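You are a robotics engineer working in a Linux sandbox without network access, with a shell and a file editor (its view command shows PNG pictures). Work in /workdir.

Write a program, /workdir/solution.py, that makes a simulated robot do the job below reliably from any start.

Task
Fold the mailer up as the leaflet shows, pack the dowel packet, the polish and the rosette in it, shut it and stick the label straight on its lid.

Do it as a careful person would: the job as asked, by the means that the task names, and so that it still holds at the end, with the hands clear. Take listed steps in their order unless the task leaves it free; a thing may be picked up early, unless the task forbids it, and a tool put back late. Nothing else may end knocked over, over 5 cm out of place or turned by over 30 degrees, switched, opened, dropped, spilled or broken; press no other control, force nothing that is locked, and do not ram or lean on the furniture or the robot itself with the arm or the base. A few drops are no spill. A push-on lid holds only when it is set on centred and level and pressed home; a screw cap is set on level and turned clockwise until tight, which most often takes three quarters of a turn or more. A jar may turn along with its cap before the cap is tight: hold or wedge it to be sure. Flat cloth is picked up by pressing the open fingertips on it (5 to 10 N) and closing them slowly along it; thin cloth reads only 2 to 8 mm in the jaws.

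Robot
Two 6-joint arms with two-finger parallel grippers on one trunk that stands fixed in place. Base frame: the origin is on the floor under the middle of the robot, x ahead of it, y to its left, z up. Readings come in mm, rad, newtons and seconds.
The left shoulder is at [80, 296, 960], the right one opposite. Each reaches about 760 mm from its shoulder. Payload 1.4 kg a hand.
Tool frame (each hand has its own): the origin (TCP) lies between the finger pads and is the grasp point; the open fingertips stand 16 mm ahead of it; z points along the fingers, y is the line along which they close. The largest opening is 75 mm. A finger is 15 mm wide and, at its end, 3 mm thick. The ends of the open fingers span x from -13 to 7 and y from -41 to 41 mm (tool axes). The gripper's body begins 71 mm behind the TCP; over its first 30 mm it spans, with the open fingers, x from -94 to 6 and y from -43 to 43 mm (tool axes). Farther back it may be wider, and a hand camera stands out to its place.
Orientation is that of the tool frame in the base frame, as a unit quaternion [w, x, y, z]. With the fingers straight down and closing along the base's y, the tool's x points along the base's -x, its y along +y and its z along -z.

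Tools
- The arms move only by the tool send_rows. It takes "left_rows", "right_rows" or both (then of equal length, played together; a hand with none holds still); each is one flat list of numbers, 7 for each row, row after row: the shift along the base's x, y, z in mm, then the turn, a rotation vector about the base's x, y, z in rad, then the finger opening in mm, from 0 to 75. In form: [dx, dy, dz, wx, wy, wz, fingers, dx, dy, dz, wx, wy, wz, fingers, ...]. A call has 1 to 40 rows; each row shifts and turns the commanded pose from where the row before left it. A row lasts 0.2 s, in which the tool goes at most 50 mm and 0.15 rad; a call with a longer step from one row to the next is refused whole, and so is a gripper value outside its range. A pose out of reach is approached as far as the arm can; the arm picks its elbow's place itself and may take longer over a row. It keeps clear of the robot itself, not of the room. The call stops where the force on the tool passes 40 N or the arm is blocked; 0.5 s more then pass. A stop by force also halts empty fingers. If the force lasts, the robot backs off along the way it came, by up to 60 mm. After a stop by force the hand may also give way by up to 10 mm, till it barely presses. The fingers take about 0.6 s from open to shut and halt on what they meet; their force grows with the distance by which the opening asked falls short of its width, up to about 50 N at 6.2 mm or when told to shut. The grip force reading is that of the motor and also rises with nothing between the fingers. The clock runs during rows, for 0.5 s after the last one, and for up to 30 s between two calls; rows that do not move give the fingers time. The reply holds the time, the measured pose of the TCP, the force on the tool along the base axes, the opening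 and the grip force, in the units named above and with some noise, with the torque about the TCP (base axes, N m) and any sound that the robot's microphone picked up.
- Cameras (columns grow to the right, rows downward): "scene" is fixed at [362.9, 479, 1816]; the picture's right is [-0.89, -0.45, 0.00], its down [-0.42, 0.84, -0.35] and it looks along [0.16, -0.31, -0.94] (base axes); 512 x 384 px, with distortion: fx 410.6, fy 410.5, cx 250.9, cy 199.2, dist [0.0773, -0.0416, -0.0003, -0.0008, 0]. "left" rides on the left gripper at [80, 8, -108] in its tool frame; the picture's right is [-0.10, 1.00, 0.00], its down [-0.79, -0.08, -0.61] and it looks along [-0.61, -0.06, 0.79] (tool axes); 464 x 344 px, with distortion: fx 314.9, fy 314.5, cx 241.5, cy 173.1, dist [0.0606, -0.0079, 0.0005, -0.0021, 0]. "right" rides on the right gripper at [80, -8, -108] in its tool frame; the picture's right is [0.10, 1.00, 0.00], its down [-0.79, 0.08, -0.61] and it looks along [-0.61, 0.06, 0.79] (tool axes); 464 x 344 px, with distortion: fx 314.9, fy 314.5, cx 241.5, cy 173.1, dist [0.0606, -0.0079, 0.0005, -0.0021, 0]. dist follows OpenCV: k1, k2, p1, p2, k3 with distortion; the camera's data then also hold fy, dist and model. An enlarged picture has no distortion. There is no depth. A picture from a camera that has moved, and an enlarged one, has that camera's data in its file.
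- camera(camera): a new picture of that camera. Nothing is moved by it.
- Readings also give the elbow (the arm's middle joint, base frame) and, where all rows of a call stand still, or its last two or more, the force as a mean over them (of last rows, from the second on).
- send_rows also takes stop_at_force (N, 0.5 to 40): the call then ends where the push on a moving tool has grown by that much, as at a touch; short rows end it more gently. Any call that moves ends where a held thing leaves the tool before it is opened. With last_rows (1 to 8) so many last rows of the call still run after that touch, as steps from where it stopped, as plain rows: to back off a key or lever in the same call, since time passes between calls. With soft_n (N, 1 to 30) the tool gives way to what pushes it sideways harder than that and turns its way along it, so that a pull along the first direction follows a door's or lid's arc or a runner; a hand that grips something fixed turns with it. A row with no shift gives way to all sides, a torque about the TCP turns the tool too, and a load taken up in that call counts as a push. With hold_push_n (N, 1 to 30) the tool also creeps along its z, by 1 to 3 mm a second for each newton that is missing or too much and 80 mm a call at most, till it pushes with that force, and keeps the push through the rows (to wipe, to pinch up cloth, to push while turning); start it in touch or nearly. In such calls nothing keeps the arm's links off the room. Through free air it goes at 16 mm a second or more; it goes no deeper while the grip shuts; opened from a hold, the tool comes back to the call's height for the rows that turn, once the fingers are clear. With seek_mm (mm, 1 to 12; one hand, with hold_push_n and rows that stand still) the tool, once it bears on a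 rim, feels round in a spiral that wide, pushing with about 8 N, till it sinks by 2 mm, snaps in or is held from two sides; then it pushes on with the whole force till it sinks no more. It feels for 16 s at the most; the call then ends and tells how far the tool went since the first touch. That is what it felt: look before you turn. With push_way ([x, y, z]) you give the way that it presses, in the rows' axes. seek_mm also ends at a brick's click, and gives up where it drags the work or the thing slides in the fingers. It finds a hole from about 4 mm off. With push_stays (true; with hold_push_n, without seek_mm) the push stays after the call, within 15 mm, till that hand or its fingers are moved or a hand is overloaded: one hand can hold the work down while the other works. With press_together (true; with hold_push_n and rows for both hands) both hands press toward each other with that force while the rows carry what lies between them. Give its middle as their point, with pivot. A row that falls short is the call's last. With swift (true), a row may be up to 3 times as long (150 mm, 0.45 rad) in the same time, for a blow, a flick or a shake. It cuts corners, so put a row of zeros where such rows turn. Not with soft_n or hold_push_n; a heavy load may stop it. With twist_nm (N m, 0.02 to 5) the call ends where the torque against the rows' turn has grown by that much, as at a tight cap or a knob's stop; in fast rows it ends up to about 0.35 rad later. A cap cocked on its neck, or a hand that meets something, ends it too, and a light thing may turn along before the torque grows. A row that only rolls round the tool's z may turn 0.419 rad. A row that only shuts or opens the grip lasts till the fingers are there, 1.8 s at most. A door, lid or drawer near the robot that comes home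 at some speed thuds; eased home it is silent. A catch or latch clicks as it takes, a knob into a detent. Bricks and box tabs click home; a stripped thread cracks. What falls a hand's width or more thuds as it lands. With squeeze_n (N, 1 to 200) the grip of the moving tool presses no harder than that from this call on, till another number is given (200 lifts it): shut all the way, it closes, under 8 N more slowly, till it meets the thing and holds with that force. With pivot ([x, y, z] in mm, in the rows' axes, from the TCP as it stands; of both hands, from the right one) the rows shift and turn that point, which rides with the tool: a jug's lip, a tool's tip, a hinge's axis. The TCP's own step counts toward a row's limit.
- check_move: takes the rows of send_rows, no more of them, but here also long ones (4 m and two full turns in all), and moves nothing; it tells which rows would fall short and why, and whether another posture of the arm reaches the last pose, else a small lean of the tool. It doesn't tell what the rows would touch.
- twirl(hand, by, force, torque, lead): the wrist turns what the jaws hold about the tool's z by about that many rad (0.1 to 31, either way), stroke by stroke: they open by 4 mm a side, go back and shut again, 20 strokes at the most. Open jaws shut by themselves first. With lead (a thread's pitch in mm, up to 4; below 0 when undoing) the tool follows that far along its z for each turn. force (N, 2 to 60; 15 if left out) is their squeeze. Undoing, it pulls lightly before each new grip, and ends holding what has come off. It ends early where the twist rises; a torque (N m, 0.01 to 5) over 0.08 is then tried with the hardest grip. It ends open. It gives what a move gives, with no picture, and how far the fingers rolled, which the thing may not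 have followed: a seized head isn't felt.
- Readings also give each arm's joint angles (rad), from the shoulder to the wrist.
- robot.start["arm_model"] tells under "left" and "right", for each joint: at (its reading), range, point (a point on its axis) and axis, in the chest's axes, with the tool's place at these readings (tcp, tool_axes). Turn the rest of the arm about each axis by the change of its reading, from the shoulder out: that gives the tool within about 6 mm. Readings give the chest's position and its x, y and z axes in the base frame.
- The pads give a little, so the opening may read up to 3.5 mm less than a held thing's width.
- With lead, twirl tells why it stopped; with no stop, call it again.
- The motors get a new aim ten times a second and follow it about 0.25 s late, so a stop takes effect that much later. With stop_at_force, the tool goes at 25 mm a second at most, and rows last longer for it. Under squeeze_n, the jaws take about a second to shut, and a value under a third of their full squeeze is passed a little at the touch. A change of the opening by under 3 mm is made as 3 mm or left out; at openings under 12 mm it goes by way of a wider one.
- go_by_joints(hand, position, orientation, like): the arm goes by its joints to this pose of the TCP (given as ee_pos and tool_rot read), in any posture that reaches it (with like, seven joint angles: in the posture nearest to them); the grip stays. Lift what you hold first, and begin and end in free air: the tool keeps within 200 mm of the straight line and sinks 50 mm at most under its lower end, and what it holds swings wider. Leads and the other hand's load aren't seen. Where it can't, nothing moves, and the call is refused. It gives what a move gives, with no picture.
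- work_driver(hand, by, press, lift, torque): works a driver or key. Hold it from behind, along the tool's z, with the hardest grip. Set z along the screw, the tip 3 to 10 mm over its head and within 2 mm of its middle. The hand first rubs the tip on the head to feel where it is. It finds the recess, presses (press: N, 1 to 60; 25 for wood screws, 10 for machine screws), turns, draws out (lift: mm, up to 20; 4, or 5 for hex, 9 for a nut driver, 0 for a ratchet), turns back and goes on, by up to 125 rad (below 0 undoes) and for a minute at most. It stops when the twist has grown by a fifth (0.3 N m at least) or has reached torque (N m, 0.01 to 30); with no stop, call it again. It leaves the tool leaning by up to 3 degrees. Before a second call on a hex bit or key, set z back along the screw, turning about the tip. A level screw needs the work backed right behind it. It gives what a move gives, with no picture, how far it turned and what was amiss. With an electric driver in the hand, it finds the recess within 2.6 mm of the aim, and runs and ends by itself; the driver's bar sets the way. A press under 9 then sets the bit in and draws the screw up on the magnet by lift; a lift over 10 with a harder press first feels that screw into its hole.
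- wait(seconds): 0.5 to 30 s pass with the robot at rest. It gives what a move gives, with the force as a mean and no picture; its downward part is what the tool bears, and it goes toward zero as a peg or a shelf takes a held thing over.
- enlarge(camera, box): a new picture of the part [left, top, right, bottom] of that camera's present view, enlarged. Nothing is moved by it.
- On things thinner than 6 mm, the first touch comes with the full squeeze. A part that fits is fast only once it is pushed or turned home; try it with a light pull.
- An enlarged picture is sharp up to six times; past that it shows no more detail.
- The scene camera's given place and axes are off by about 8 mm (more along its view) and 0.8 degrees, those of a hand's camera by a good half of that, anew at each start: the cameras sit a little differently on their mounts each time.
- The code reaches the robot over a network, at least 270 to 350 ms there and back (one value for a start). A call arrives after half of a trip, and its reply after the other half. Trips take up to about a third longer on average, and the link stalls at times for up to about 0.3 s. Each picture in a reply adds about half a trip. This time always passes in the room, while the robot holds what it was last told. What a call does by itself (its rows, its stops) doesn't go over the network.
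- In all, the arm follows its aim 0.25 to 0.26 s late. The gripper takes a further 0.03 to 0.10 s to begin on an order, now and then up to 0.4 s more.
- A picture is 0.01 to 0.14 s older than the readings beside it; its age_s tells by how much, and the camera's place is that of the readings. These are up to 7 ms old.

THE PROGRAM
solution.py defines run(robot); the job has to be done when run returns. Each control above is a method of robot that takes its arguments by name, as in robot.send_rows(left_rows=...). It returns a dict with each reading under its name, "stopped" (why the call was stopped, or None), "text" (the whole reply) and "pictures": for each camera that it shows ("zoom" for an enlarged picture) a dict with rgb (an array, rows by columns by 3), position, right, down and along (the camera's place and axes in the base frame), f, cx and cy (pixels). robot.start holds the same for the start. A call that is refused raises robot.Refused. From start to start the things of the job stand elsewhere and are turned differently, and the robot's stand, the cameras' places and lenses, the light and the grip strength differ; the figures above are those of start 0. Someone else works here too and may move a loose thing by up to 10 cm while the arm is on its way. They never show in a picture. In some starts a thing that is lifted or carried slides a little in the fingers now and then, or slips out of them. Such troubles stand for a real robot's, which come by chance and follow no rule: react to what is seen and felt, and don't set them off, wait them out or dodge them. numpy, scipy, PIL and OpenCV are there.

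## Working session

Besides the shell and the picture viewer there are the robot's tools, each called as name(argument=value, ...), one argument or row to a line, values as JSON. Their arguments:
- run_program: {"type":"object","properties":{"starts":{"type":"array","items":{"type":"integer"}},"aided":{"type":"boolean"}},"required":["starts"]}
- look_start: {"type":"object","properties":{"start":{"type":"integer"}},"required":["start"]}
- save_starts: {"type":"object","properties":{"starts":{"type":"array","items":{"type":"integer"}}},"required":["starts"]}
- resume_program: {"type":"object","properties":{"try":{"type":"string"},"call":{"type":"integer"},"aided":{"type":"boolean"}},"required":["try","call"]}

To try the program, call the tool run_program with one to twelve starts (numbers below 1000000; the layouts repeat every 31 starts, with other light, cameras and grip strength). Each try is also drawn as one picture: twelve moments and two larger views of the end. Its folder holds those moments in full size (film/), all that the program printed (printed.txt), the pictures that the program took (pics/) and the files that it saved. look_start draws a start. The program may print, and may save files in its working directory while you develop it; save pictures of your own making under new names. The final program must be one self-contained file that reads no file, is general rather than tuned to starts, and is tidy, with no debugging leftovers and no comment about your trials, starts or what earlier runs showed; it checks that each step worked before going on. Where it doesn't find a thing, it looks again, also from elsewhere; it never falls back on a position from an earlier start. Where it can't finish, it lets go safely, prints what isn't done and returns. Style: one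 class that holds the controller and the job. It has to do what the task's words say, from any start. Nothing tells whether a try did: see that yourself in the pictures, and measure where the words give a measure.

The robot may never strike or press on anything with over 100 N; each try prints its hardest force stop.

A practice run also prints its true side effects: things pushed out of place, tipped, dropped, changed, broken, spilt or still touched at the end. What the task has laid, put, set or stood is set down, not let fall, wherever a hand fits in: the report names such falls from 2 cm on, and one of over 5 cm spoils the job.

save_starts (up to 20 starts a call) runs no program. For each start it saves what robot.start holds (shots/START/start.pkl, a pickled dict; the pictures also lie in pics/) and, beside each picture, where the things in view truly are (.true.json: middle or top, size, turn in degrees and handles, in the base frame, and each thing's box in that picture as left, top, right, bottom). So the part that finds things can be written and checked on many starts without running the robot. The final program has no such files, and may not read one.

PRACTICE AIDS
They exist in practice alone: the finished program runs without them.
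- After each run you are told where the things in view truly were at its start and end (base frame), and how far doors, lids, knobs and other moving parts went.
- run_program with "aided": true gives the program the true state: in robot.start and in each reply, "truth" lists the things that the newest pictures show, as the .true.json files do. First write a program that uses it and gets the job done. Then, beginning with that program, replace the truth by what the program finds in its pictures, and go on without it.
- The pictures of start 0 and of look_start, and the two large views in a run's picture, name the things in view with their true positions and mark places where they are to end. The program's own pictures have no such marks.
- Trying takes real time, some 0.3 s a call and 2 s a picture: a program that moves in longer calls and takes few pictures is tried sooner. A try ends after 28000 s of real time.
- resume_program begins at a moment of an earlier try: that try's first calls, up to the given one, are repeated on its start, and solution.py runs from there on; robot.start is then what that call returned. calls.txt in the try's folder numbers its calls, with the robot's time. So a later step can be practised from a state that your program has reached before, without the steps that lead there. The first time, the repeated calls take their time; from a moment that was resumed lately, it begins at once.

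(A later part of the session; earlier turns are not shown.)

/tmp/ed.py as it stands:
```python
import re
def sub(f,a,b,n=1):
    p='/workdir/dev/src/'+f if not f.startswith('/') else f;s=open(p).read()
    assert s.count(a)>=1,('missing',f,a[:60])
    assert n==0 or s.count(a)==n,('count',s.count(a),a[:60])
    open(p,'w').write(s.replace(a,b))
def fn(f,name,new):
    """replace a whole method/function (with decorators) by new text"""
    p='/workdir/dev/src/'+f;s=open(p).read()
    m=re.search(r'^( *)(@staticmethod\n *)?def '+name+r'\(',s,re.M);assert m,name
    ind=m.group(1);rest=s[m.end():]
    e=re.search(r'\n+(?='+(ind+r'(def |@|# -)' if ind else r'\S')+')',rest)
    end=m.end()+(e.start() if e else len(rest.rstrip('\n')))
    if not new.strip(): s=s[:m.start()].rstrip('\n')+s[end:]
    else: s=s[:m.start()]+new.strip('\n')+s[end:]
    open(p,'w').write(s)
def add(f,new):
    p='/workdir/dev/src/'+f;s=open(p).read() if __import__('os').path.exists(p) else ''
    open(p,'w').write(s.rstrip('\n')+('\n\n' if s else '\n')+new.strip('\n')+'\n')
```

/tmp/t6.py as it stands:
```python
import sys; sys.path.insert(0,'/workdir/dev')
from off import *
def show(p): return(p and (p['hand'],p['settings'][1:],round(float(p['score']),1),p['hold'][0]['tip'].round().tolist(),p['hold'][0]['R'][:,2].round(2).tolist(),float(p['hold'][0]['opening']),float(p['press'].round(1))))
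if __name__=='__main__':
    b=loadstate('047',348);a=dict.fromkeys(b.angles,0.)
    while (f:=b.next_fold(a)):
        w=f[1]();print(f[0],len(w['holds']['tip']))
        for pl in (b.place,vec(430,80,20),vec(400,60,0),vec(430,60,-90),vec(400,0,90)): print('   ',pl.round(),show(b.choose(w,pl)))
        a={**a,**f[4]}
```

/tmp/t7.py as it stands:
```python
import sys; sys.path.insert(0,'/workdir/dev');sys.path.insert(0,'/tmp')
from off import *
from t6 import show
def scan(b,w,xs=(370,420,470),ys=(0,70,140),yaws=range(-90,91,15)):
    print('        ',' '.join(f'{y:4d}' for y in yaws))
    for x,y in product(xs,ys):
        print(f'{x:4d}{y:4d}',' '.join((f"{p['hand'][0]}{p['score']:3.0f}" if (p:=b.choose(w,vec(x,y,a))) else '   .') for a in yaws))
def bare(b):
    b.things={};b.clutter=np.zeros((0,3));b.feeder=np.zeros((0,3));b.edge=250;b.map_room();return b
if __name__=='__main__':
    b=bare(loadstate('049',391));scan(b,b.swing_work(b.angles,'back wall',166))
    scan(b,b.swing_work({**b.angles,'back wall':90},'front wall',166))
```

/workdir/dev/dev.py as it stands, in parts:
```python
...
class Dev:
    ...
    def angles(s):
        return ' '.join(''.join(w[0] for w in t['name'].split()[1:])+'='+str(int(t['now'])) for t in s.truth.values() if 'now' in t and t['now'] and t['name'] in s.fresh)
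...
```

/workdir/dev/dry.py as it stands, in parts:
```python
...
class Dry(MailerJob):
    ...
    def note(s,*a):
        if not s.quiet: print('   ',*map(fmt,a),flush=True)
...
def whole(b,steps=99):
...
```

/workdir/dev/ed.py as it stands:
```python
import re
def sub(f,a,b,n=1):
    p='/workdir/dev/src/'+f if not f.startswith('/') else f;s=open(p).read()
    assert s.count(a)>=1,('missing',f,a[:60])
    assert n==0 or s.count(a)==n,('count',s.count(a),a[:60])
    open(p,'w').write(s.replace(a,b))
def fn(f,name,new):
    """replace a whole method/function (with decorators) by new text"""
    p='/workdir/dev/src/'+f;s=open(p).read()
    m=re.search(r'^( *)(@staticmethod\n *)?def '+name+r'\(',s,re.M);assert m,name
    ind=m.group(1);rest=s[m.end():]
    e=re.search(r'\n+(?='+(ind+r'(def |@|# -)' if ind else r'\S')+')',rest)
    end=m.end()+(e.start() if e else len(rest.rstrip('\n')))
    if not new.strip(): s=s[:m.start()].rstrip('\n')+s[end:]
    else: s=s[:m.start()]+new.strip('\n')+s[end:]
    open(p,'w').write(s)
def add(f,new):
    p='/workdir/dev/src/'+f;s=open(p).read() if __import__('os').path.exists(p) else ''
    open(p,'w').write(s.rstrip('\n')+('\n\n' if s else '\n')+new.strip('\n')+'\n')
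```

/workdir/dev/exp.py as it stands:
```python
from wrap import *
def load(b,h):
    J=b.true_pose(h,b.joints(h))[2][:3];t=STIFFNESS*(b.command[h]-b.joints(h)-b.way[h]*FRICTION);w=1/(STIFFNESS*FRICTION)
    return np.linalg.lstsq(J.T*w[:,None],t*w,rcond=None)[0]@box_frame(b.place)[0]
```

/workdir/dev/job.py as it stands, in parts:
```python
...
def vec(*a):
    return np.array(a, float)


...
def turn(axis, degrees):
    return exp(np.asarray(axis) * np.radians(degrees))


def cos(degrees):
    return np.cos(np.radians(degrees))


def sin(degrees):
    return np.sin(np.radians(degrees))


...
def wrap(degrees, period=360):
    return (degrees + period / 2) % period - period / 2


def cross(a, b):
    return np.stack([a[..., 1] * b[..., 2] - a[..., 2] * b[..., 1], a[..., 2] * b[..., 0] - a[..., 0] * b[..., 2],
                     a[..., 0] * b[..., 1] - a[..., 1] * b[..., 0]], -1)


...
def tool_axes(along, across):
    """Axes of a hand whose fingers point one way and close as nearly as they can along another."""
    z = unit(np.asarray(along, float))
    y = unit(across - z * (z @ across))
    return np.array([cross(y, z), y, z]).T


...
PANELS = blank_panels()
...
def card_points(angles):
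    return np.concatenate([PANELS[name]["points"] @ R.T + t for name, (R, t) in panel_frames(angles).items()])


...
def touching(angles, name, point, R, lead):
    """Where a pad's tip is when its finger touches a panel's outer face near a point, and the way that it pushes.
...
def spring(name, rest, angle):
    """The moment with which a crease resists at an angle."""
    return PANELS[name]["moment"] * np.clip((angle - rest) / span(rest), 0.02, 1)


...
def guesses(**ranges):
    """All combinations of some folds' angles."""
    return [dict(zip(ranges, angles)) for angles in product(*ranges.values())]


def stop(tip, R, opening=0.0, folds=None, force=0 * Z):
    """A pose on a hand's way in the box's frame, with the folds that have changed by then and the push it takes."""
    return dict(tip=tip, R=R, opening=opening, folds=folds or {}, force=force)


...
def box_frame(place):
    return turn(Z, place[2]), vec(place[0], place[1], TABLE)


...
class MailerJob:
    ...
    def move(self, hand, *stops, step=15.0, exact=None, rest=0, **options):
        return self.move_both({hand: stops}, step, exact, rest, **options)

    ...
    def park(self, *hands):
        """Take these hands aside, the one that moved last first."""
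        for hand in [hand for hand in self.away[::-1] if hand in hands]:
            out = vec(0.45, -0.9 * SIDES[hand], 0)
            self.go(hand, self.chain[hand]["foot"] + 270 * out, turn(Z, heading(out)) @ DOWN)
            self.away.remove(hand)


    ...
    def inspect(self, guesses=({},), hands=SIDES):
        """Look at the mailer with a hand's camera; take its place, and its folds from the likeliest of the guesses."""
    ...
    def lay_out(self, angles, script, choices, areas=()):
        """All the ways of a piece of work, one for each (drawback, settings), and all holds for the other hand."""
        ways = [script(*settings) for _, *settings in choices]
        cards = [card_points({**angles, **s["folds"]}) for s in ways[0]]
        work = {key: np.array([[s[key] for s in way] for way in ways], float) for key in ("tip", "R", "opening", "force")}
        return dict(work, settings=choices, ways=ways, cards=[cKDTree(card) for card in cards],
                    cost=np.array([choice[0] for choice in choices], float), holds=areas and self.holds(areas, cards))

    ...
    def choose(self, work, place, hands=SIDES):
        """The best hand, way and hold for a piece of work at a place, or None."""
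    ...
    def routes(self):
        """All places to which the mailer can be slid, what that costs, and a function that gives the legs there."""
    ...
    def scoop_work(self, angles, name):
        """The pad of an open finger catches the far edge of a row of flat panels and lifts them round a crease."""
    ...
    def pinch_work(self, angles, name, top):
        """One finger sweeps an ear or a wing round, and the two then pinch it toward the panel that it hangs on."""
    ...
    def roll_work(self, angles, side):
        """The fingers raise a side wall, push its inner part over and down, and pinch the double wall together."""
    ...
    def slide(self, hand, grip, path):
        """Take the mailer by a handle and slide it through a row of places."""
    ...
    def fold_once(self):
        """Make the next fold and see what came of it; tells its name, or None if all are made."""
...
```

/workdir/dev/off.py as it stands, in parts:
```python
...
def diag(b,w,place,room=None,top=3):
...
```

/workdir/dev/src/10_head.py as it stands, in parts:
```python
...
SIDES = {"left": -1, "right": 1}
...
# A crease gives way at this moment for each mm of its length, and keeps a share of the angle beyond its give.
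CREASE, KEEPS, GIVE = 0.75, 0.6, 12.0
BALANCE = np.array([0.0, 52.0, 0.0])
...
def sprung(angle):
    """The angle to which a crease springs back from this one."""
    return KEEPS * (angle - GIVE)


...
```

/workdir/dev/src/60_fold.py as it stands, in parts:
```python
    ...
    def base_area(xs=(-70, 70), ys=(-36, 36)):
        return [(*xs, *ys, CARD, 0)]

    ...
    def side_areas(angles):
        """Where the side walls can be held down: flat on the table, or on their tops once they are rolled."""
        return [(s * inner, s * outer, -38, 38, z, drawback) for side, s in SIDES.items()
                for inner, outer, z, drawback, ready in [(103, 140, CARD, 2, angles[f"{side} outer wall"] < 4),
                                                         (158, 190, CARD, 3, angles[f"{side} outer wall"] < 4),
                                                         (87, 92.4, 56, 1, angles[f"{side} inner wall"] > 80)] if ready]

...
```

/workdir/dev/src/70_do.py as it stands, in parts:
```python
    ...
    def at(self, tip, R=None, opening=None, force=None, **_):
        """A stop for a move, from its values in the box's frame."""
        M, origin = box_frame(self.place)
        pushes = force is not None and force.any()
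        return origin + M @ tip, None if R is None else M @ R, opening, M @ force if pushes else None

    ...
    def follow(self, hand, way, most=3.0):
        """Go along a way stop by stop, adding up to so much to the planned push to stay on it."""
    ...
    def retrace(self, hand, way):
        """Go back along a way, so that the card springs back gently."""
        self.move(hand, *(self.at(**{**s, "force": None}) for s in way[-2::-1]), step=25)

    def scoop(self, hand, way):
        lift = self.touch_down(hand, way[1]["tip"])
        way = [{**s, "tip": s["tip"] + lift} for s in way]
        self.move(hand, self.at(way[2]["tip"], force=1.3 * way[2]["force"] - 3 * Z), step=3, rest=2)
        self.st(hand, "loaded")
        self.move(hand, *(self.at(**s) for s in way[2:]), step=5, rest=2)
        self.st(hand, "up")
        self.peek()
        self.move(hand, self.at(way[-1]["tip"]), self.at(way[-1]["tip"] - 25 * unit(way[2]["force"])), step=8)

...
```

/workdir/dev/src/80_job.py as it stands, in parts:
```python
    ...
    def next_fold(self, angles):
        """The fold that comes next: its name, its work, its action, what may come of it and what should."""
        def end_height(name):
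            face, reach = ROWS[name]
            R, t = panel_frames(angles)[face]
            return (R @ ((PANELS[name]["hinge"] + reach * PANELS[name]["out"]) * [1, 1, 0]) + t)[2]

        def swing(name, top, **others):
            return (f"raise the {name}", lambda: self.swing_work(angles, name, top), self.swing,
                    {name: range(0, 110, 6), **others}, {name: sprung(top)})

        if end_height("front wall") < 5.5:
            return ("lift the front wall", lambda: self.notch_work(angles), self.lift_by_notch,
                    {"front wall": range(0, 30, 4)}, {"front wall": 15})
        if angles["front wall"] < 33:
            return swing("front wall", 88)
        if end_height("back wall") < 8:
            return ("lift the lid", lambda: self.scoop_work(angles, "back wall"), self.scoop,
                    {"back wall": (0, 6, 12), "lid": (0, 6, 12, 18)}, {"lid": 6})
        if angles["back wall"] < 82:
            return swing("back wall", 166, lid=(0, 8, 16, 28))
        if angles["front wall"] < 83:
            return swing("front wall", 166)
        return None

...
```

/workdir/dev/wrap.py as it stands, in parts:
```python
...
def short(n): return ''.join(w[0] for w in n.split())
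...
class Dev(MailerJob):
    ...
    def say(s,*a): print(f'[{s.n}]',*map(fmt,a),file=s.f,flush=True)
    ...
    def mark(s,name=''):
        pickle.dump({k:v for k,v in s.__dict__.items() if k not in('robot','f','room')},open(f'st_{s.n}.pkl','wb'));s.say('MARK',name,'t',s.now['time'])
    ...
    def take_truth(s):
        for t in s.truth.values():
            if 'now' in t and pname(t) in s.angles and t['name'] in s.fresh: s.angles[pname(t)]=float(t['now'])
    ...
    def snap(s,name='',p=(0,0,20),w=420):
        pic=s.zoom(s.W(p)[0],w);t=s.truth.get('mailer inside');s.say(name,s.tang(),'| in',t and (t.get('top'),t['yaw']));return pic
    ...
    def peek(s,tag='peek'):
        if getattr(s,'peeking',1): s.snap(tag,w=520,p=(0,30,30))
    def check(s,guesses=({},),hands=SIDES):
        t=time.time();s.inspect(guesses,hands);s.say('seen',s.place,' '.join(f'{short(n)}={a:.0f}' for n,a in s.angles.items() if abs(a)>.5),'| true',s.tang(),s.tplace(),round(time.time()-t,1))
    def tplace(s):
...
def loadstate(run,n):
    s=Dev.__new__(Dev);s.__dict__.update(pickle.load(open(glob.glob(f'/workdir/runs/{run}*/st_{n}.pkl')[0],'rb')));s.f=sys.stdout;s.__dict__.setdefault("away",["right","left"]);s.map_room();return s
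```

View /workdir/pics/a.png

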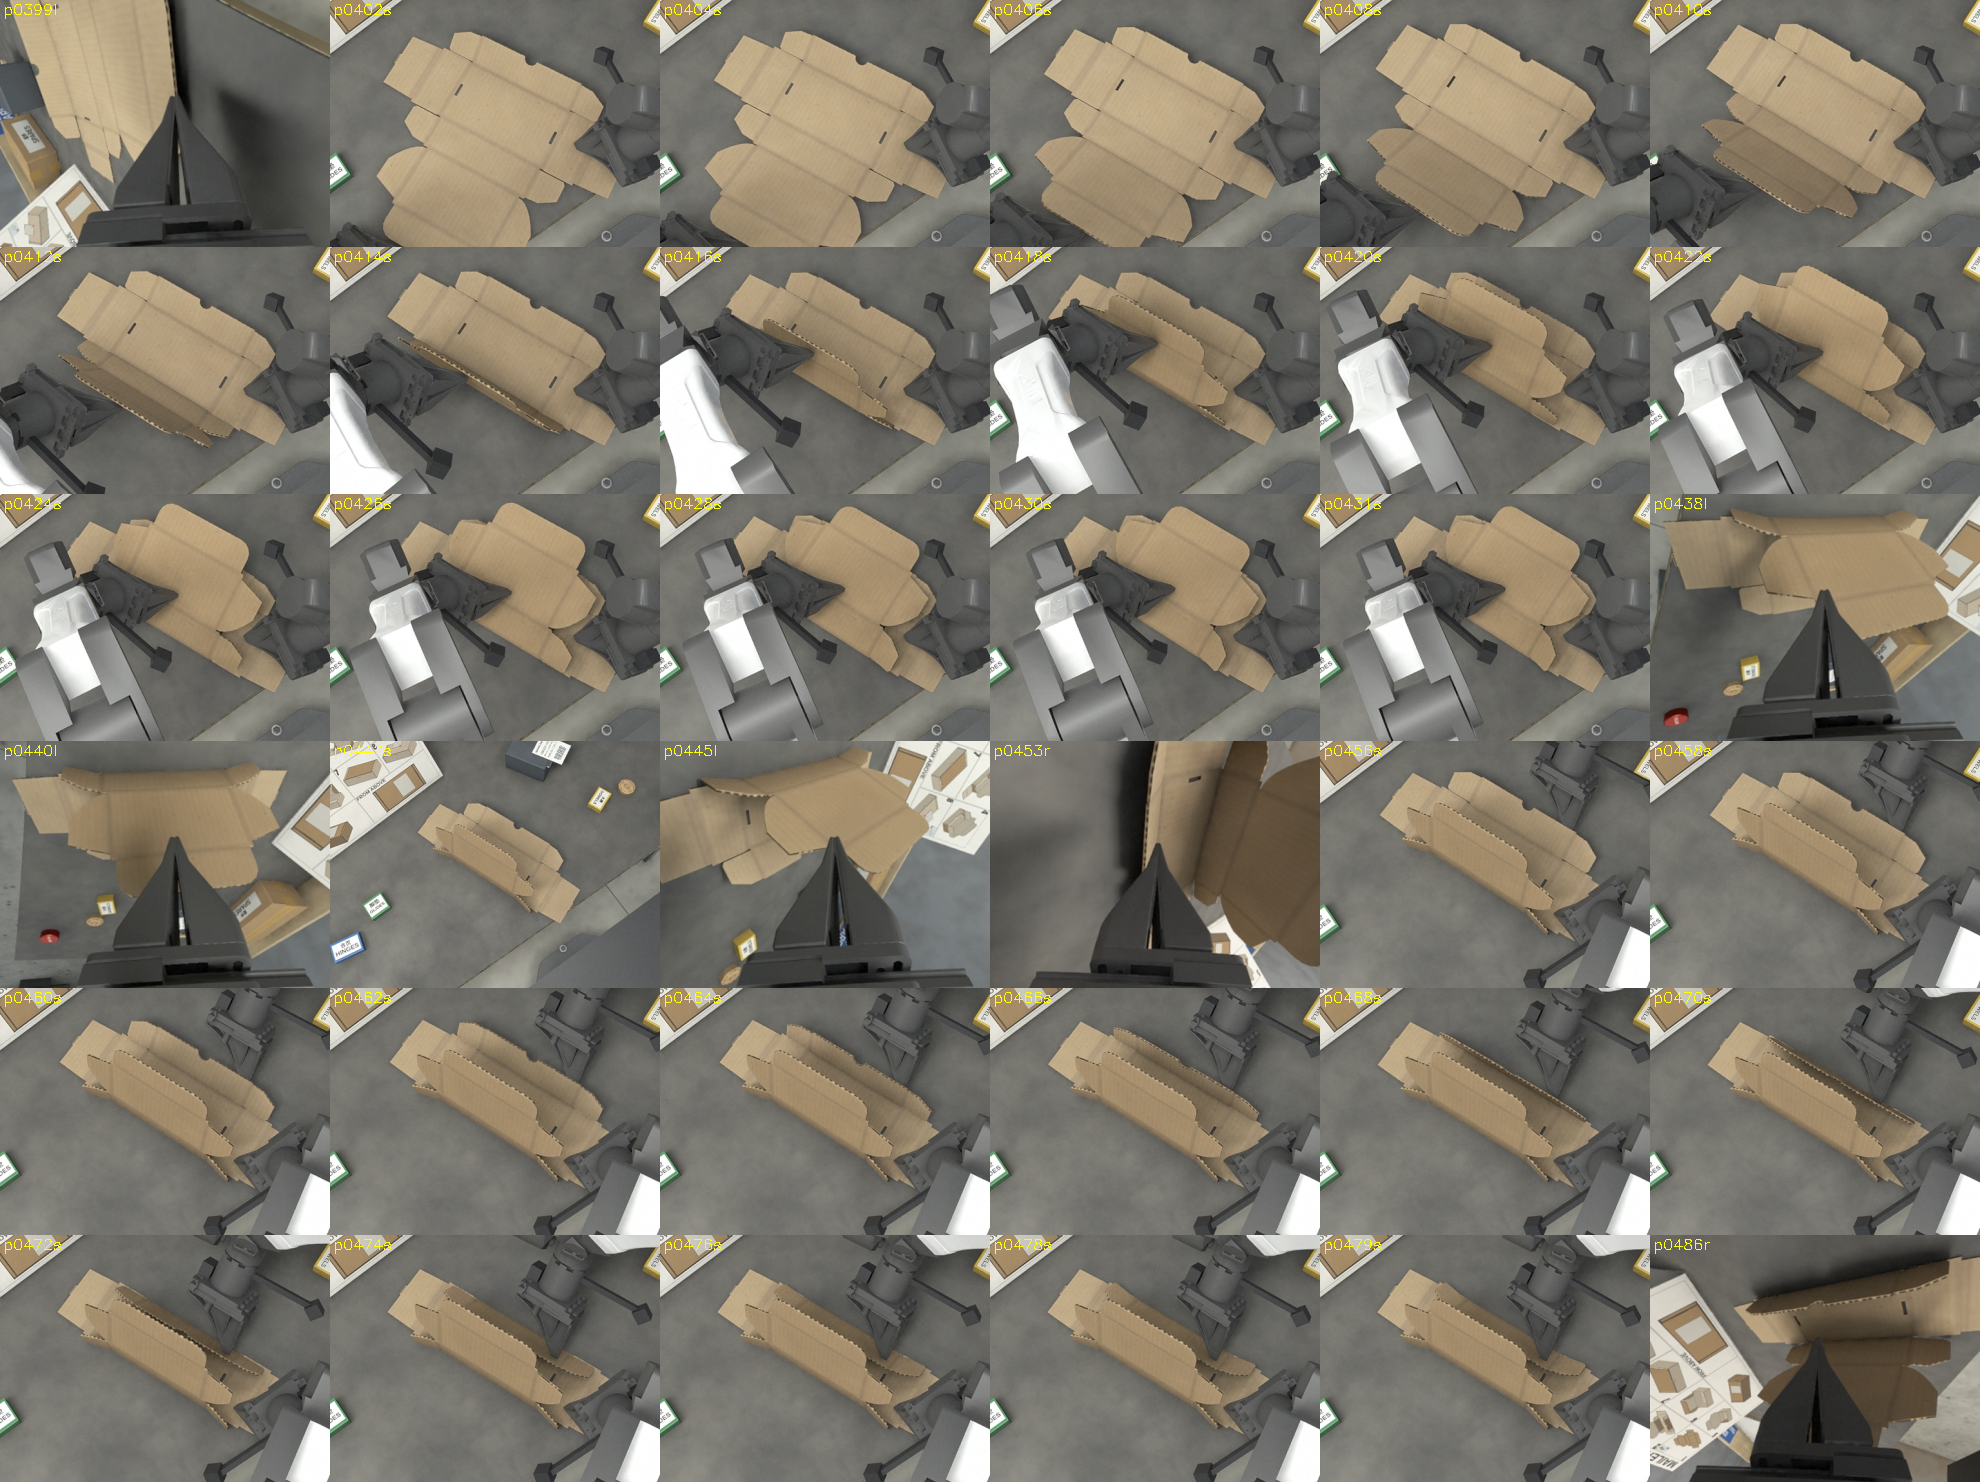

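```bash
cd /workdir/dev && cat > /tmp/e1.py <<'E'
from ed import *
sub('10_head.py','0.75, 0.6, 12.0','0.75, 0.64, 14.0')
sub('80_job.py','swing("back wall", 166, ','swing("back wall", 160, ')
sub('80_job.py','''        if angles["front wall"] < 83:
            return swing("front wall", 166)
''','''        if angles["front wall"] < 81:
            return swing("front wall", 166)
        for ear in (f"{side} {end} ear" for side in SIDES for end in ("back", "front")):
            if angles[ear] < 76:
                return (f"turn in the {ear}", lambda: self.pinch_work(angles, ear, 158), self.pinch,
                        {ear: range(-10, 110, 10)}, {ear: sprung(158)})
        for side in SIDES:
            outer, top, inner = (f"{side} {part}" for part in ("outer wall", "wall top", "inner wall"))
            if end_height(outer) < 7 and angles[outer] < 45:
                return (f"lift the {outer}", lambda: self.scoop_work(angles, outer), self.scoop,
                        {outer: range(0, 30, 5)}, {outer: 12})
            if angles[inner] < 85:
                return (f"roll the {outer}", lambda: self.roll_work(angles, side), self.roll,
                        {outer: (10, 45, 90), top: (0, 45, 90), inner: (0, 45, 90)}, {outer: 90, top: 90, inner: 90})
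''')
sub('70_do.py','''    def scoop(self''','''    def pinch(self, hand, way):
        self.move(hand, self.at(**way[1]), step=12, exact=1.5)
        self.follow(hand, way[2:])
        self.peek()
        self.retrace(hand, way)

    def roll(self, hand, way):
        self.move(hand, self.at(**way[1]), step=12, exact=1.5)
        self.follow(hand, way[2:])
        self.peek()

    def scoop(self''')
E
PYTHONPATH=. python3 /tmp/e1.py; sh build.sh; cat > /tmp/t8.py <<'E'
import sys; sys.path.insert(0,'/workdir/dev');sys.path.insert(0,'/tmp')
from t7 import *
b=bare(loadstate('050',486));a={**b.angles,'left back ear':-13,'right back ear':-13}
for _ in range(6):
    f=b.next_fold(a)
    if 'right' not in f[0]: print(f[0]);scan(b,f[1](),xs=(380,440,500),ys=(0,),yaws=range(-180,180,15))
    a={**a,**f[4]}
E
time python3 /tmp/t8.py
```

```text
turn in the left back ear
         -180 -165 -150 -135 -120 -105  -90  -75  -60  -45  -30  -15    0   15   30   45   60   75   90  105  120  135  150  165
 380   0    .    .    .    .    .    . l  3    .    .    .    .    .    .    .    .    .    .    . r -9 r -2 r -3 r -0    .    .
 440   0    .    .    .    .    .    . l  3    .    .    .    .    .    .    .    .    .    .    . r -2 r -2 r -4    .    .    .
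 500   0    .    .    .    .    .    .    .    .    .    .    .    .    . l  0 l  2 l -4    .    . r -2 r -2    .    .    .    .
turn in the left front ear
         -180 -165 -150 -135 -120 -105  -90  -75  -60  -45  -30  -15    0   15   30   45   60   75   90  105  120  135  150  165
 380   0    .    . l -4 l  2 l  4 l  5 l  6 l  6    .    .    .    .    .    . r  1 r  5 r  6 r  6 r  5 r  5    .    .    .    .
 440   0    .    .    . l  3 l  5 l  5 l  6 l  6 l  5 r -4    .    . r-11 r -5 r -5 r  2 r  5 r  6 r  5    .    .    .    .    .
 500   0    .    .    .    . l  5 l  5 l  6 l  6 r  5 r  7 r  5 r  5 r  4 r  4 r  4 r  4 r  7 r  6    .    .    .    .    .    .
lift the left outer wall
         -180 -165 -150 -135 -120 -105  -90  -75  -60  -45  -30  -15    0   15   30   45   60   75   90  105  120  135  150  165
 380   0 r -3 l  3 l  6 l  7 l  7 l  7 l  7 l -2 l  8 l -2 l -2    .    .    . r  1 r  2 r  2 r  9 r  9 r  9 r  9 r  8 r  7    .
 440   0    .    .    . l  7 l  7 l  7 l  7 l  7 l  9 l 10 l  8 l  8 l  8 l  7 l  6    .    . r  0 r  9 r  9 r  8 r  6    .    .
 500   0    .    .    .    . l  7 l  7 l  7 l  7 l  7 l 10 l 10 l 10 l  8 l  7    .    .    .    .    .    . r  6    .    .    .
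roll the left outer wall
         -180 -165 -150 -135 -120 -105  -90  -75  -60  -45  -30  -15    0   15   30   45   60   75   90  105  120  135  150  165
 380   0    .    .    . l-11 l -9 l -9 l -9    .    .    .    .    .    .    .    .    .    . r-10    .    .    .    .    .    .
 440   0    .    .    .    . l -9 l -9 l -9 l -9    .    .    .    .    .    .    .    .    .    .    .    .    .    .    .    .
 500   0    .    .    .    .    . l -9 l -9 l -9 l -8 l -9    .    .    .    .    .    .    .    .    .    .    .    .    .    .
real	0m19.073s
user	0m18.505s
sys	0m0.556s
```

```bash
cd /workdir/dev && cat > /tmp/t8.py <<'E'
import sys; sys.path.insert(0,'/workdir/dev');sys.path.insert(0,'/tmp')
from t7 import *
b=bare(loadstate('050',486));a={**b.angles,'left back ear':-13,'right back ear':-13}
w=b.pinch_work(a,'left back ear',158)
for pl in ((440,0,-90),(440,0,-105),(400,-60,-90)): print(pl);diag(b,w,vec(*pl),top=4)
print(b.chain['left']['range'],b.chain['left']['zero'],b.chain['left']['bones'],b.chain['left']['hand'])
E
time python3 /tmp/t8.py | grep -v '^right'
```

```text
(440, 0, -90)
left 28 (3.5, 22, 45, 0, 1) gap 8.1 stop 10 ball 39 [84.0, 0.0, -127.0, 0.0, 26.0] at [-101.   58.  173.] slack 0.18 stop 10 joint 5
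left 4 (0.3333333333333333, 29, 40, 0, 1) gap 6.3 stop 1 ball 30 [-78.0, -40.0, -101.0, 0.0, 17.0] at [-241.  136.   23.] slack 0.16 stop 10 joint 5
left 24 (3.8333333333333335, 22, 40, 0, 1) gap 6.3 stop 1 ball 30 [-78.0, -40.0, -101.0, 0.0, 17.0] at [-233.  137.   23.] slack 0.19 stop 10 joint 5
left 26 (5.833333333333334, 22, 40, 12, 1) gap 5.5 stop 10 ball 33 [-78.0, 40.0, -101.0, 0.0, 17.0] at [-198.   11.   25.] slack 0.19 stop 10 joint 5
  holds for right 204 of 700
  holds for left 183 of 700
(440, 0, -105)
left 0 (1.0, 29, 30, 0, 1) gap -12.5 stop 10 ball 30 [-78.0, -40.0, -101.0, 0.0, 17.0] at [-190.   86.    4.] slack -0.3 stop 0 joint 3
left 1 (1.0, 29, 30, 0, -1) gap -14.5 stop 1 ball 39 [84.0, 0.0, -127.0, 0.0, 26.0] at [-260.   51.   12.] slack -0.3 stop 0 joint 3
left 2 (3.0, 29, 30, 12, 1) gap -15.2 stop 9 ball 33 [-78.0, 40.0, -101.0, 0.0, 17.0] at [-195.    9.    5.] slack -0.3 stop 0 joint 3
left 3 (3.0, 29, 30, 12, -1) gap -14.5 stop 1 ball 39 [84.0, 0.0, -127.0, 0.0, 26.0] at [-260.   51.   12.] slack -0.3 stop 0 joint 3
  holds for right 184 of 700
  holds for left 178 of 700
(400, -60, -90)
left 30 (5.5, 22, 45, 12, 1) gap -3.9 stop 10 ball 39 [84.0, 0.0, -127.0, 0.0, 26.0] at [-101.   31.  174.] slack -0.03 stop 10 joint 5
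left 26 (5.833333333333334, 22, 40, 12, 1) gap 5.5 stop 10 ball 33 [-78.0, 40.0, -101.0, 0.0, 17.0] at [-198.   11.   25.] slack -0.04 stop 10 joint 5
left 28 (3.5, 22, 45, 0, 1) gap 8.1 stop 10 ball 39 [84.0, 0.0, -127.0, 0.0, 26.0] at [-101.   58.  173.] slack -0.04 stop 10 joint 5
left 32 (4.166666666666667, 22, 55, 0, 1) gap -6.2 stop 10 ball 24 [-9.0, 14.0, -101.0, 0.0, 17.0] at [-136.   39.  103.] slack -0.03 stop 10 joint 5
  holds for right 229 of 700
  holds for left 175 of 700
[[-2.58309  3.01942]
 [-1.53589  2.05949]
 [ 0.03491  3.05433]
 [-1.53589  1.53589]
 [ 0.03491  3.10669]
 [-2.05949  2.05949]] [ 7.41960095e-05  6.90539580e-05  2.40283964e-01 -2.40275844e-01
  1.57076178e+00 -5.58949067e-06] [ 20.01124684 263.97198715 252.25005451  73.95463301] [ 4.29786301e+01 -3.60127135e-02  1.82373114e+02]
real	0m2.315s
user	0m2.336s
sys	0m0.154s
```

```bash
cd /workdir/dev && cat > /tmp/e1.py <<'E'
from ed import *
fn('60_fold.py','pinch_work','''
    def ear_work(self, angles, name, top):
        """The shut fingers sweep an ear round toward its wall, which gives way a little."""
        panel, rest, wall = PANELS[name], angles[name], PANELS[name]["parent"]
        point, inward = vec(panel["hinge"][0], 1.05 * panel["hinge"][1], 0) + 31 * panel["out"], -PANELS[wall]["out"]
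        steps = [{name: angle, wall: angles[wall] + np.interp(angle - rest, (0, 15), (0, 1))
                  * np.interp(angle, (20, 90, 150), (6, 0, -10))} for angle in np.linspace(rest, top, 10)]

        def script(slope, veer, roll):
            way = []
            for folds in steps:
                R = tool_axes(-panel["out"] * cos(slope) - Z * sin(slope), inward) @ turn(Z, roll)
                R = turn(cross(panel["out"], inward), np.interp(folds[name], (30, 130), veer)) @ R
                tip, normal = touching({**angles, **folds}, name, point, R, 0)
                way.append(stop(tip, R, 0, folds, normal * spring(name, rest, folds[name]) / 31))
            first = way[0]
            outside = first["tip"] + 10 * (panel["out"] * sin(rest) - inward * cos(rest))
            return [stop(outside - back * first["R"][:, 2], first["R"]) for back in (55, 0)] + way

        choices = [(abs(slope - 50) / 15 + abs(veer[0]) / 10 + (roll % 180 > 0), slope, veer, roll) for slope, veer, roll in
                   product((30, 42, 55, 70), ((0, 0), (0, 30), (-20, -20), (-20, 10), (15, 35)), range(0, 360, 45))]
        return self.lay_out(angles, script, choices, self.base_area() + self.side_areas(angles))
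''')
sub('80_job.py','self.pinch_work(angles, ear, 158), self.pinch','self.ear_work(angles, ear, 160), self.swing')
fn('70_do.py','pinch','')
E
PYTHONPATH=. python3 /tmp/e1.py; sh build.sh; cat > /tmp/t8.py <<'E'
import sys; sys.path.insert(0,'/workdir/dev');sys.path.insert(0,'/tmp')
from t7 import *
b=bare(loadstate('050',486))
for lid in (15,2):
  a={**b.angles,'left back ear':-13,'right back ear':-13,'lid':lid}
  for _ in range(6):
    f=b.next_fold(a)
    if 'right' not in f[0] and 'lift' not in f[0]: t=time.time();w=f[1]();print(f[0],round(time.time()-t,1));scan(b,w,xs=(380,440,500),ys=(0,),yaws=range(-180,180,15))
    a={**a,**f[4]}
print(show(b.choose(w,vec(440,0,-90))));diag(b,w,vec(440,0,-90))
E
time python3 /tmp/t8.py
```

```text
turn in the left back ear 2.5
         -180 -165 -150 -135 -120 -105  -90  -75  -60  -45  -30  -15    0   15   30   45   60   75   90  105  120  135  150  165
 380   0    .    .    .    .    . l -2 l -1 l -1 l -4 l -6    .    .    .    .    .    .    . r -2 r -2 r  3 r  3 r -7    .    .
 440   0    .    .    .    .    .    . l -1 l -1 l -2 l  3 l  2 l -5    .    .    .    .    . r  4 r  4 r  3 r -6    .    .    .
 500   0    .    .    .    .    .    . l -1 l -1 l -3 l  3 l  3 l  3 l  3 l  3 l -3 r -8 r  1 r  2 r  4 r  1    .    .    .    .
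turn in the left front ear 1.7
         -180 -165 -150 -135 -120 -105  -90  -75  -60  -45  -30  -15    0   15   30   45   60   75   90  105  120  135  150  165
 380   0    .    . l -5 l  4 l  6 l  7 l  5 l  3 l -4    .    .    .    .    . r -6 r  5 r  6 r  7 r  7 r  8 r -3    .    .    .
 440   0    .    .    . l  3 l  5 l  7 l  5 l  6 l  7 l  6 l  5 l  5 l -0 r -6 r -4 r  3 r  6 r  6 r  7 r -1    .    .    .    .
 500   0    .    .    .    . l  5 l  7 l  5 l  6 l  6 r  7 l  6 l  2 r-11 r  4 r  4 r  4 r  6 r  6 r  8    .    .    .    .    .
roll the left outer wall 1.7
         -180 -165 -150 -135 -120 -105  -90  -75  -60  -45  -30  -15    0   15   30   45   60   75   90  105  120  135  150  165
 380   0    .    .    . l-11 l -9 l -9 l -9    .    .    .    .    .    .    .    .    .    . r-10    .    .    .    .    .    .
 440   0    .    .    .    . l -9 l -9 l -9 l -9    .    .    .    .    .    .    .    .    .    .    .    .    .    .    .    .
 500   0    .    .    .    .    . l -9 l -9 l -9 l -8 l -9    .    .    .    .    .    .    .    .    .    .    .    .    .    .
turn in the left back ear 2.8
         -180 -165 -150 -135 -120 -105  -90  -75  -60  -45  -30  -15    0   15   30   45   60   75   90  105  120  135  150  165
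 380   0    .    .    .    .    . l  4 l  6 l  6 l -3 l -4    .    .    .    .    .    .    . r -4 r  7 r  7 r  5 r -7    .    .
 440   0    .    .    .    .    .    . l  4 l  6 l  6 l  7 l  4 l -3 l -5    .    .    . r -4 r  6 r  7 r  7 r -6    .    .    .
 500   0    .    .    .    .    .    . l  4 l  6 l  6 l 10 l  9 l  7 l  7 l  7 l -1 r -7 r  2 r  6 r  7 r  2    .    .    .    .
turn in the left front ear 1.8
         -180 -165 -150 -135 -120 -105  -90  -75  -60  -45  -30  -15    0   15   30   45   60   75   90  105  120  135  150  165
 380   0    .    . l  6 l 10 l 12 l 12 l 10 l  9 l  5    .    .    . l-13 r -9 r  3 r  9 r  9 r 11 r 11 r 12 r  8    .    .    .
 440   0    .    .    . l  7 l 10 l 12 l 10 l 11 l 11 l 11 l  7 l  6 l -1 r -5 r -2 r  4 r  8 r  9 r  9 r  9    .    .    .    .
 500   0    .    .    .    . l 10 l 12 l 10 l 11 l 11 l 11 l 11 l 11 r  4 r  4 r  4 r  4 r  5 r  8 r  8    .    .    .    .    .
roll the left outer wall 1.7
         -180 -165 -150 -135 -120 -105  -90  -75  -60  -45  -30  -15    0   15   30   45   60   75   90  105  120  135  150  165
 380   0    .    .    . l  3 l  5 l  5 l  5    .    .    .    .    .    .    .    .    . r -3 r -3    .    .    .    .    .    .
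 440   0    .    .    .    . l  5 l  5 l  5 l  5 l -4    .    .    .    .    .    . r -4 r -4    .    .    .    .    .    .    .
 500   0    .    .    .    .    . l  5 l  5 l  5 l  5 l  3    .    .    .    .    .    .    .    .    .    .    .    .    .    .
('left', (-12, 45, 30, -1), 5.0, [51.0, 2.0, 7.0], [-0.18, 0.57, -0.8], 0.0, 10.0)
left 49 (3.0, -12, 45, 30, -1) gap 12.5 stop 14 ball 7 [-4.0, 5.0, -38.0, 1.0, 10.0] at [-101.  -28.   52.] slack 0.72 stop 4 joint 2
left 59 (5.0, -12, 35, 30, -1) gap 12.5 stop 14 ball 7 [-4.0, 5.0, -38.0, 1.0, 10.0] at [-101.  -28.   52.] slack 0.73 stop 3 joint 2
left 29 (3.0, 0, 45, 30, -1) gap 12.3 stop 14 ball 7 [-4.0, 5.0, -38.0, 1.0, 10.0] at [-101.  -16.   52.] slack 0.77 stop 4 joint 2
  holds for right 72 of 74
right 9 (3.0, 12, 45, 30, -1) gap 10.8 stop 14 ball 30 [-78.0, -40.0, -101.0, 0.0, 17.0] at [-49.  29. 143.] slack -0.3 stop 0 joint 3
right 15 (2.0, 12, 35, 0, -1) gap -13.0 stop 14 ball 33 [-78.0, 40.0, -101.0, 0.0, 17.0] at [-104.   62.  115.] slack -0.3 stop 0 joint 3
right 8 (3.0, 12, 45, 30, 1) gap 6.5 stop 2 ball 30 [-78.0, -40.0, -101.0, 0.0, 17.0] at [-127. -160.   23.] slack -0.3 stop 0 joint 3
  holds for left 41 of 74
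real	1m1.493s
user	0m59.567s
sys	0m1.363s
```

```bash
cd /workdir/dev && cat > /tmp/e1.py <<'E'
from ed import *
sub('/workdir/dev/wrap.py',"""        t=time.time();s.inspect(guesses,hands);""","""        if getattr(s,'trust',0):
            s.park(*SIDES);s.snap('trust',w=520,p=(0,30,30));s.take_truth();guesses=[{n:s.angles[n] for n in guesses[0]}]
        t=time.time();s.inspect(guesses,hands);""")
E
PYTHONPATH=. python3 /tmp/e1.py; python3 - <<'E'
from dry import *
b=loadstate('050',486);b.angles.update({'left back ear':-13,'right back ear':-13,'lid':13,'back wall':88});whole(Dry(b,quiet=False))
E
cd /workdir && cat > solution.py <<'E'
import sys; sys.path.insert(0,'/workdir/dev')
from exp import *
def run(robot):
    b=Dev(robot,('050',486));b.watching=0;b.trust=1
    b.angles.update({'left back ear':-13,'right back ear':-13,'lid':13,'back wall':88})
    try:
        for _ in range(4): b.fold_once()
    except Exception: b.say(traceback.format_exc())
E
```

```text
    fold turn in the left back ear None
    best 254.8 4 40
    target [411.4, 89.2, 90.8] ('left', 10, array([411.42105954,  89.24842168,  90.84726768]))
    plan right (1.5333333333333332, 42, (0, 0), 270) 3.3 [115.8, -5.0, 7.6] [-0.7, 0.0, -0.8] [0.1, 1.0, 0.0] 36.0 20.2
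  titlbe:r 3 @1[411, 89, 91]    fold turn in the left front ear 5.2
    plan right (2.333333333333333, 70, (0, 0), 45) 5.2 [130.7, 1.4, 5.8] [-0.4, -0.1, -0.9] [-0.2, 1.0, 0.0] 62.0 20.2
  titlfe:r 5    fold turn in the right back ear 2.0
    plan left (1.5333333333333332, 42, (0, 0), 270) 2.0 [-174.1, -28.3, 3.6] [0.0, -0.1, -1.0] [0.9, 0.5, 0.0] 36.0 22.0
  titrbe:l 2    fold turn in the right front ear 7.7
    plan left (0.3333333333333333, 55, (0, 0), 0) 7.7 [-109.0, -2.7, 6.9] [0.6, 0.1, -0.8] [0.2, -1.0, 0.0] 36.0 18.7
  titrfe:l 8    fold lift the left outer wall 7.6
    plan right (1.5, -27, -12, 1) 7.6 [23.1, -11.1, 6.4] [-0.5, 0.2, -0.9] [0.1, -0.9, -0.3] 0.0 17.3
  ltlow:r 8    fold roll the left outer wall None
    best 117.8 3 120
    target [321.4, 119.2, 428.3] ('left', 7, array([321.4198373 , 119.24931975,  68.34726768]))
    plan right (5.0, -12, 35, 30, 1) -9.8 [38.6, 2.9, 7.2] [-0.5, 0.3, -0.8] [-0.1, -1.0, -0.3] 0.0 10.0
 FAIL the right arm finds no free way Traceback (most recent call last):
  File "/workdir/dev/dry.py", line 33, in whole
    legs=b.legs;name=b.fold_once()
                     ~~~~~~~~~~~^^
  File "/workdir/dev/job.py", line 1684, in fold_once
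    self.carry_out(plan, action)
    ~~~~~~~~~~~~~~^^^^^^^^^^^^^^
  File "/workdir/dev/dry.py", line 28, in carry_out
    s.lines.append(f"{plan['hand'][0]} {plan['score']:.0f}");super().carry_out(plan,action)
                                                             ~~~~~~~~~~~~~~~~~^^^^^^^^^^^^^
  File "/workdir/dev/job.py", line 1572, in carry_out
    self.park(hand)
    ~~~~~~~~~^^^^^^
  File "/workdir/dev/job.py", line 708, in park
    self.go(hand, self.chain[hand]["foot"] + 270 * out, turn(Z, heading(out)) @ DOWN)
    ~~~~~~~^^^^^^^^^^^^^^^^^^^^^^^^^^^^^^^^^^^^^^^^^^^^^^^^^^^^^^^^^^^^^^^^^^^^^^^^^^
  File "/workdir/dev/job.py", line 702, in go
    self.travel(hand, self.inverse(hand, tip, R), opening, load)
    ~~~~~~~~~~~^^^^^^^^^^^^^^^^^^^^^^^^^^^^^^^^^^^^^^^^^^^^^^^^^
  File "/workdir/dev/job.py", line 693, in travel
    raise Failure(f"the {hand} arm finds no free way")
job.Failure: the right arm finds no free way
  | 548s cpu 70
```

```bash
cd /workdir/dev && python3 - <<'E'
from dry import *
b=loadstate('050',486);b.angles.update({'left back ear':-13,'right back ear':-13,'lid':13,'back wall':88})
places,costs,fl=b.routes();print(len(places))
for a in np.unique(wrap(places[:,2]).round()):
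    k=np.abs(wrap(places[:,2]-a))<1
    if k.any() and round(a/7.5)%2: print(a,k.sum(),places[k,:2].min(0).round(),places[k,:2].max(0).round(),costs[k].min().round())
print(b.label,b.feeder.min(0),b.feeder.max(0),{n:t['middle'] for n,t in b.things.items()},b.edge,len(b.clutter))
im=np.clip(b.room[:,:,1]*4,0,255).astype(np.uint8);im=np.dstack([im,np.clip(b.room[:,:,10]*4,0,255).astype(np.uint8),im])
M,o=box_frame(b.place)
for p in card_points(b.angles)@M.T+o: i,j=((p-GRID[0,0])[:2]/8).round().astype(int);im[i,j]=(0,120,255)
cv2.imwrite('/workdir/pics/a.png',cv2.resize(im[::-1,::-1],None,fx=5,fy=5,interpolation=0))
E
```

```text
8620
-172.0 129 [396. -31.] [501. 269.] 747.0
-157.0 143 [396. -76.] [516. 239.] 787.0
-142.0 174 [ 366. -106.] [516. 224.] 746.0
-127.0 186 [ 336. -136.] [531. 194.] 706.0
-112.0 231 [ 306. -136.] [561. 449.] 666.0
-97.0 262 [ 291. -121.] [591. 449.] 626.0
-82.0 258 [ 291. -121.] [531. 449.] 586.0
-67.0 250 [306.  29.] [516. 449.] 545.0
-52.0 192 [351.  29.] [591. 389.] 505.0
-37.0 154 [381.  44.] [591. 344.] 465.0
-22.0 125 [396.  44.] [576. 314.] 425.0
-7.0 128 [396.  -1.] [561. 284.] 385.0
8.0 131 [396. -31.] [501. 269.] 345.0
23.0 146 [396. -91.] [516. 239.] 0.0
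38.0 175 [ 366. -106.] [516. 209.] 342.0
53.0 188 [ 336. -136.] [531. 194.] 382.0
68.0 166 [ 321. -136.] [516. 449.] 422.0
83.0 175 [ 321. -121.] [501. 449.] 462.0
98.0 188 [321.  29.] [531. 449.] 502.0
113.0 253 [306.  29.] [516. 449.] 547.0
128.0 197 [351.  29.] [591. 404.] 587.0
143.0 153 [381.  44.] [591. 344.] 627.0
158.0 126 [396.  44.] [576. 314.] 667.0
173.0 130 [396.  -1.] [576. 299.] 707.0
(array([ 582.80603027, -161.95866394,  815.        ]), np.float64(-150.14734077453613)) [ 533.18055826 -221.59196739  740.        ] [701.50729458 -59.51702919 815.        ] {'polish': array([ 319.34255556, -364.54110455,  749.5       ]), 'dowel packet': array([ 424.96599881, -199.48230995,  749.5       ]), 'rosette': array([ 412.77606835, -277.89855193,  749.5       ])} 246.0 23905
```

View /workdir/pics/a.png

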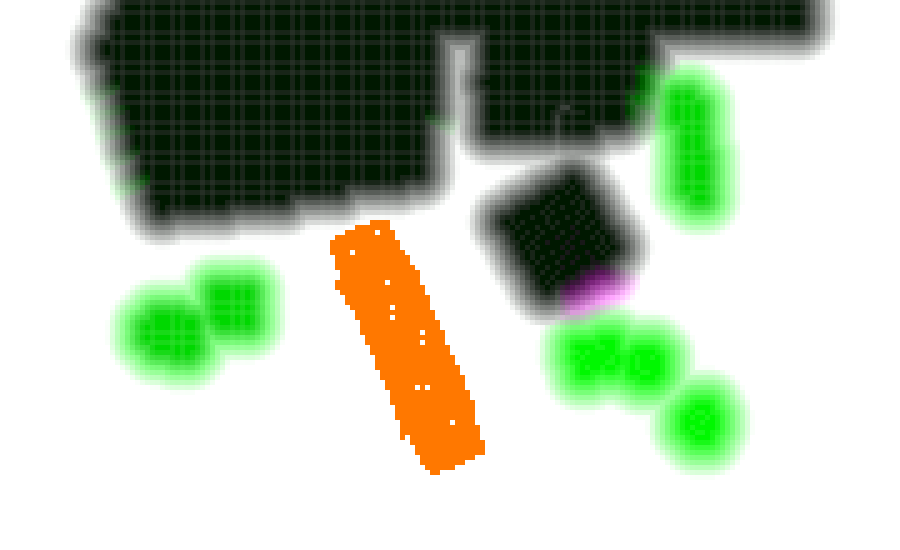

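```bash
cd /workdir/dev && cat >> exp.py <<'E'
def slide_to(b,target):
    target=vec(*target)
    for _ in range(4):
        places,costs,first_leg=b.routes()
        off=np.c_[places[:,:2]-target[:2],3*wrap(places[:,2]-target[2])]
        leg=first_leg(np.linalg.norm(off,axis=1).argmin());b.note('leg',leg and (leg[0],leg[1]['tip'].round(),len(leg[2]),leg[2][-1].round()))
        if leg is None: break
        b.slide(*leg);b.check()
        if np.linalg.norm(np.r_[b.place[:2]-target[:2],3*wrap(b.place[2]-target[2])])<20: break
    b.mark('slid')
E
cat > /tmp/t8.py <<'E'
import sys; sys.path.insert(0,'/workdir/dev');sys.path.insert(0,'/tmp')
from t7 import *
b=loadstate('050',486)
a={**b.angles,'left back ear':-13,'right back ear':-13,'lid':13,'back wall':88}
P=[vec(x,y,t) for x in (360,400,440) for y in (50,80) for t in (-97,-90,-83)]
print(*[p.astype(int).tolist() for p in P])
while f:=b.next_fold(a):
    w=f[1]();print(f'{short(f[0]):7s}',' '.join((f"{p['hand'][0]}{p['score']:3.0f}" if (p:=b.choose(w,pl)) else '   .') for pl in P))
    a={**a,**f[4]}
E
time python3 /tmp/t8.py
```

```text
[360, 50, -97] [360, 50, -90] [360, 50, -83] [360, 80, -97] [360, 80, -90] [360, 80, -83] [400, 50, -97] [400, 50, -90] [400, 50, -83] [400, 80, -97] [400, 80, -90] [400, 80, -83] [440, 50, -97] [440, 50, -90] [440, 50, -83] [440, 80, -97] [440, 80, -90] [440, 80, -83]
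titlbe  l -3 l -3 l -3 l -3 l -3 l -3 l -3 l -3 l -3 l -3 l -3 l -3 l -3 l -3 l -3 l -3 l -3 l -3
titlfe  l  6 l  7 l  4 l  7 l  7 l  7 l  7 l  7 l  5 l  7 l  7 l  7 l  7 l  7 l  5 l  7 l  7 l  7
titrbe  r -4 r -4    . r -4 r -4    . r -4    .    . r -6    .    .    .    .    .    .    .    .
titrfe  r  2 r  7 r  6 r  2 r  7 r  7 r  7 r  7 r  6 r  7 r  7 r  7 r  7 r  7 r  5 r  7 r  7 r  5
ltlow   l  6 l  2 l -4 l  6 l  2 l -4 l  7 l  7 l  7 l  7 l  7 l  7 l  7 l  7 l  7 l  7 l  7 l  7
rtlow      .    .    .    .    .    .    .    .    .    .    .    .    .    .    .    .    .    .
ltrow   r -7 r  3 r  8 r  2 r  3 r  8 r  8 r  8 r -0 r  8 r  8 r  8 r  8 r -2    . r  8 r  8 r  8
rtrow      .    .    .    .    .    .    .    .    .    .    .    .    .    .    .    .    .    .
real	0m36.954s
user	0m35.201s
sys	0m0.913s
```

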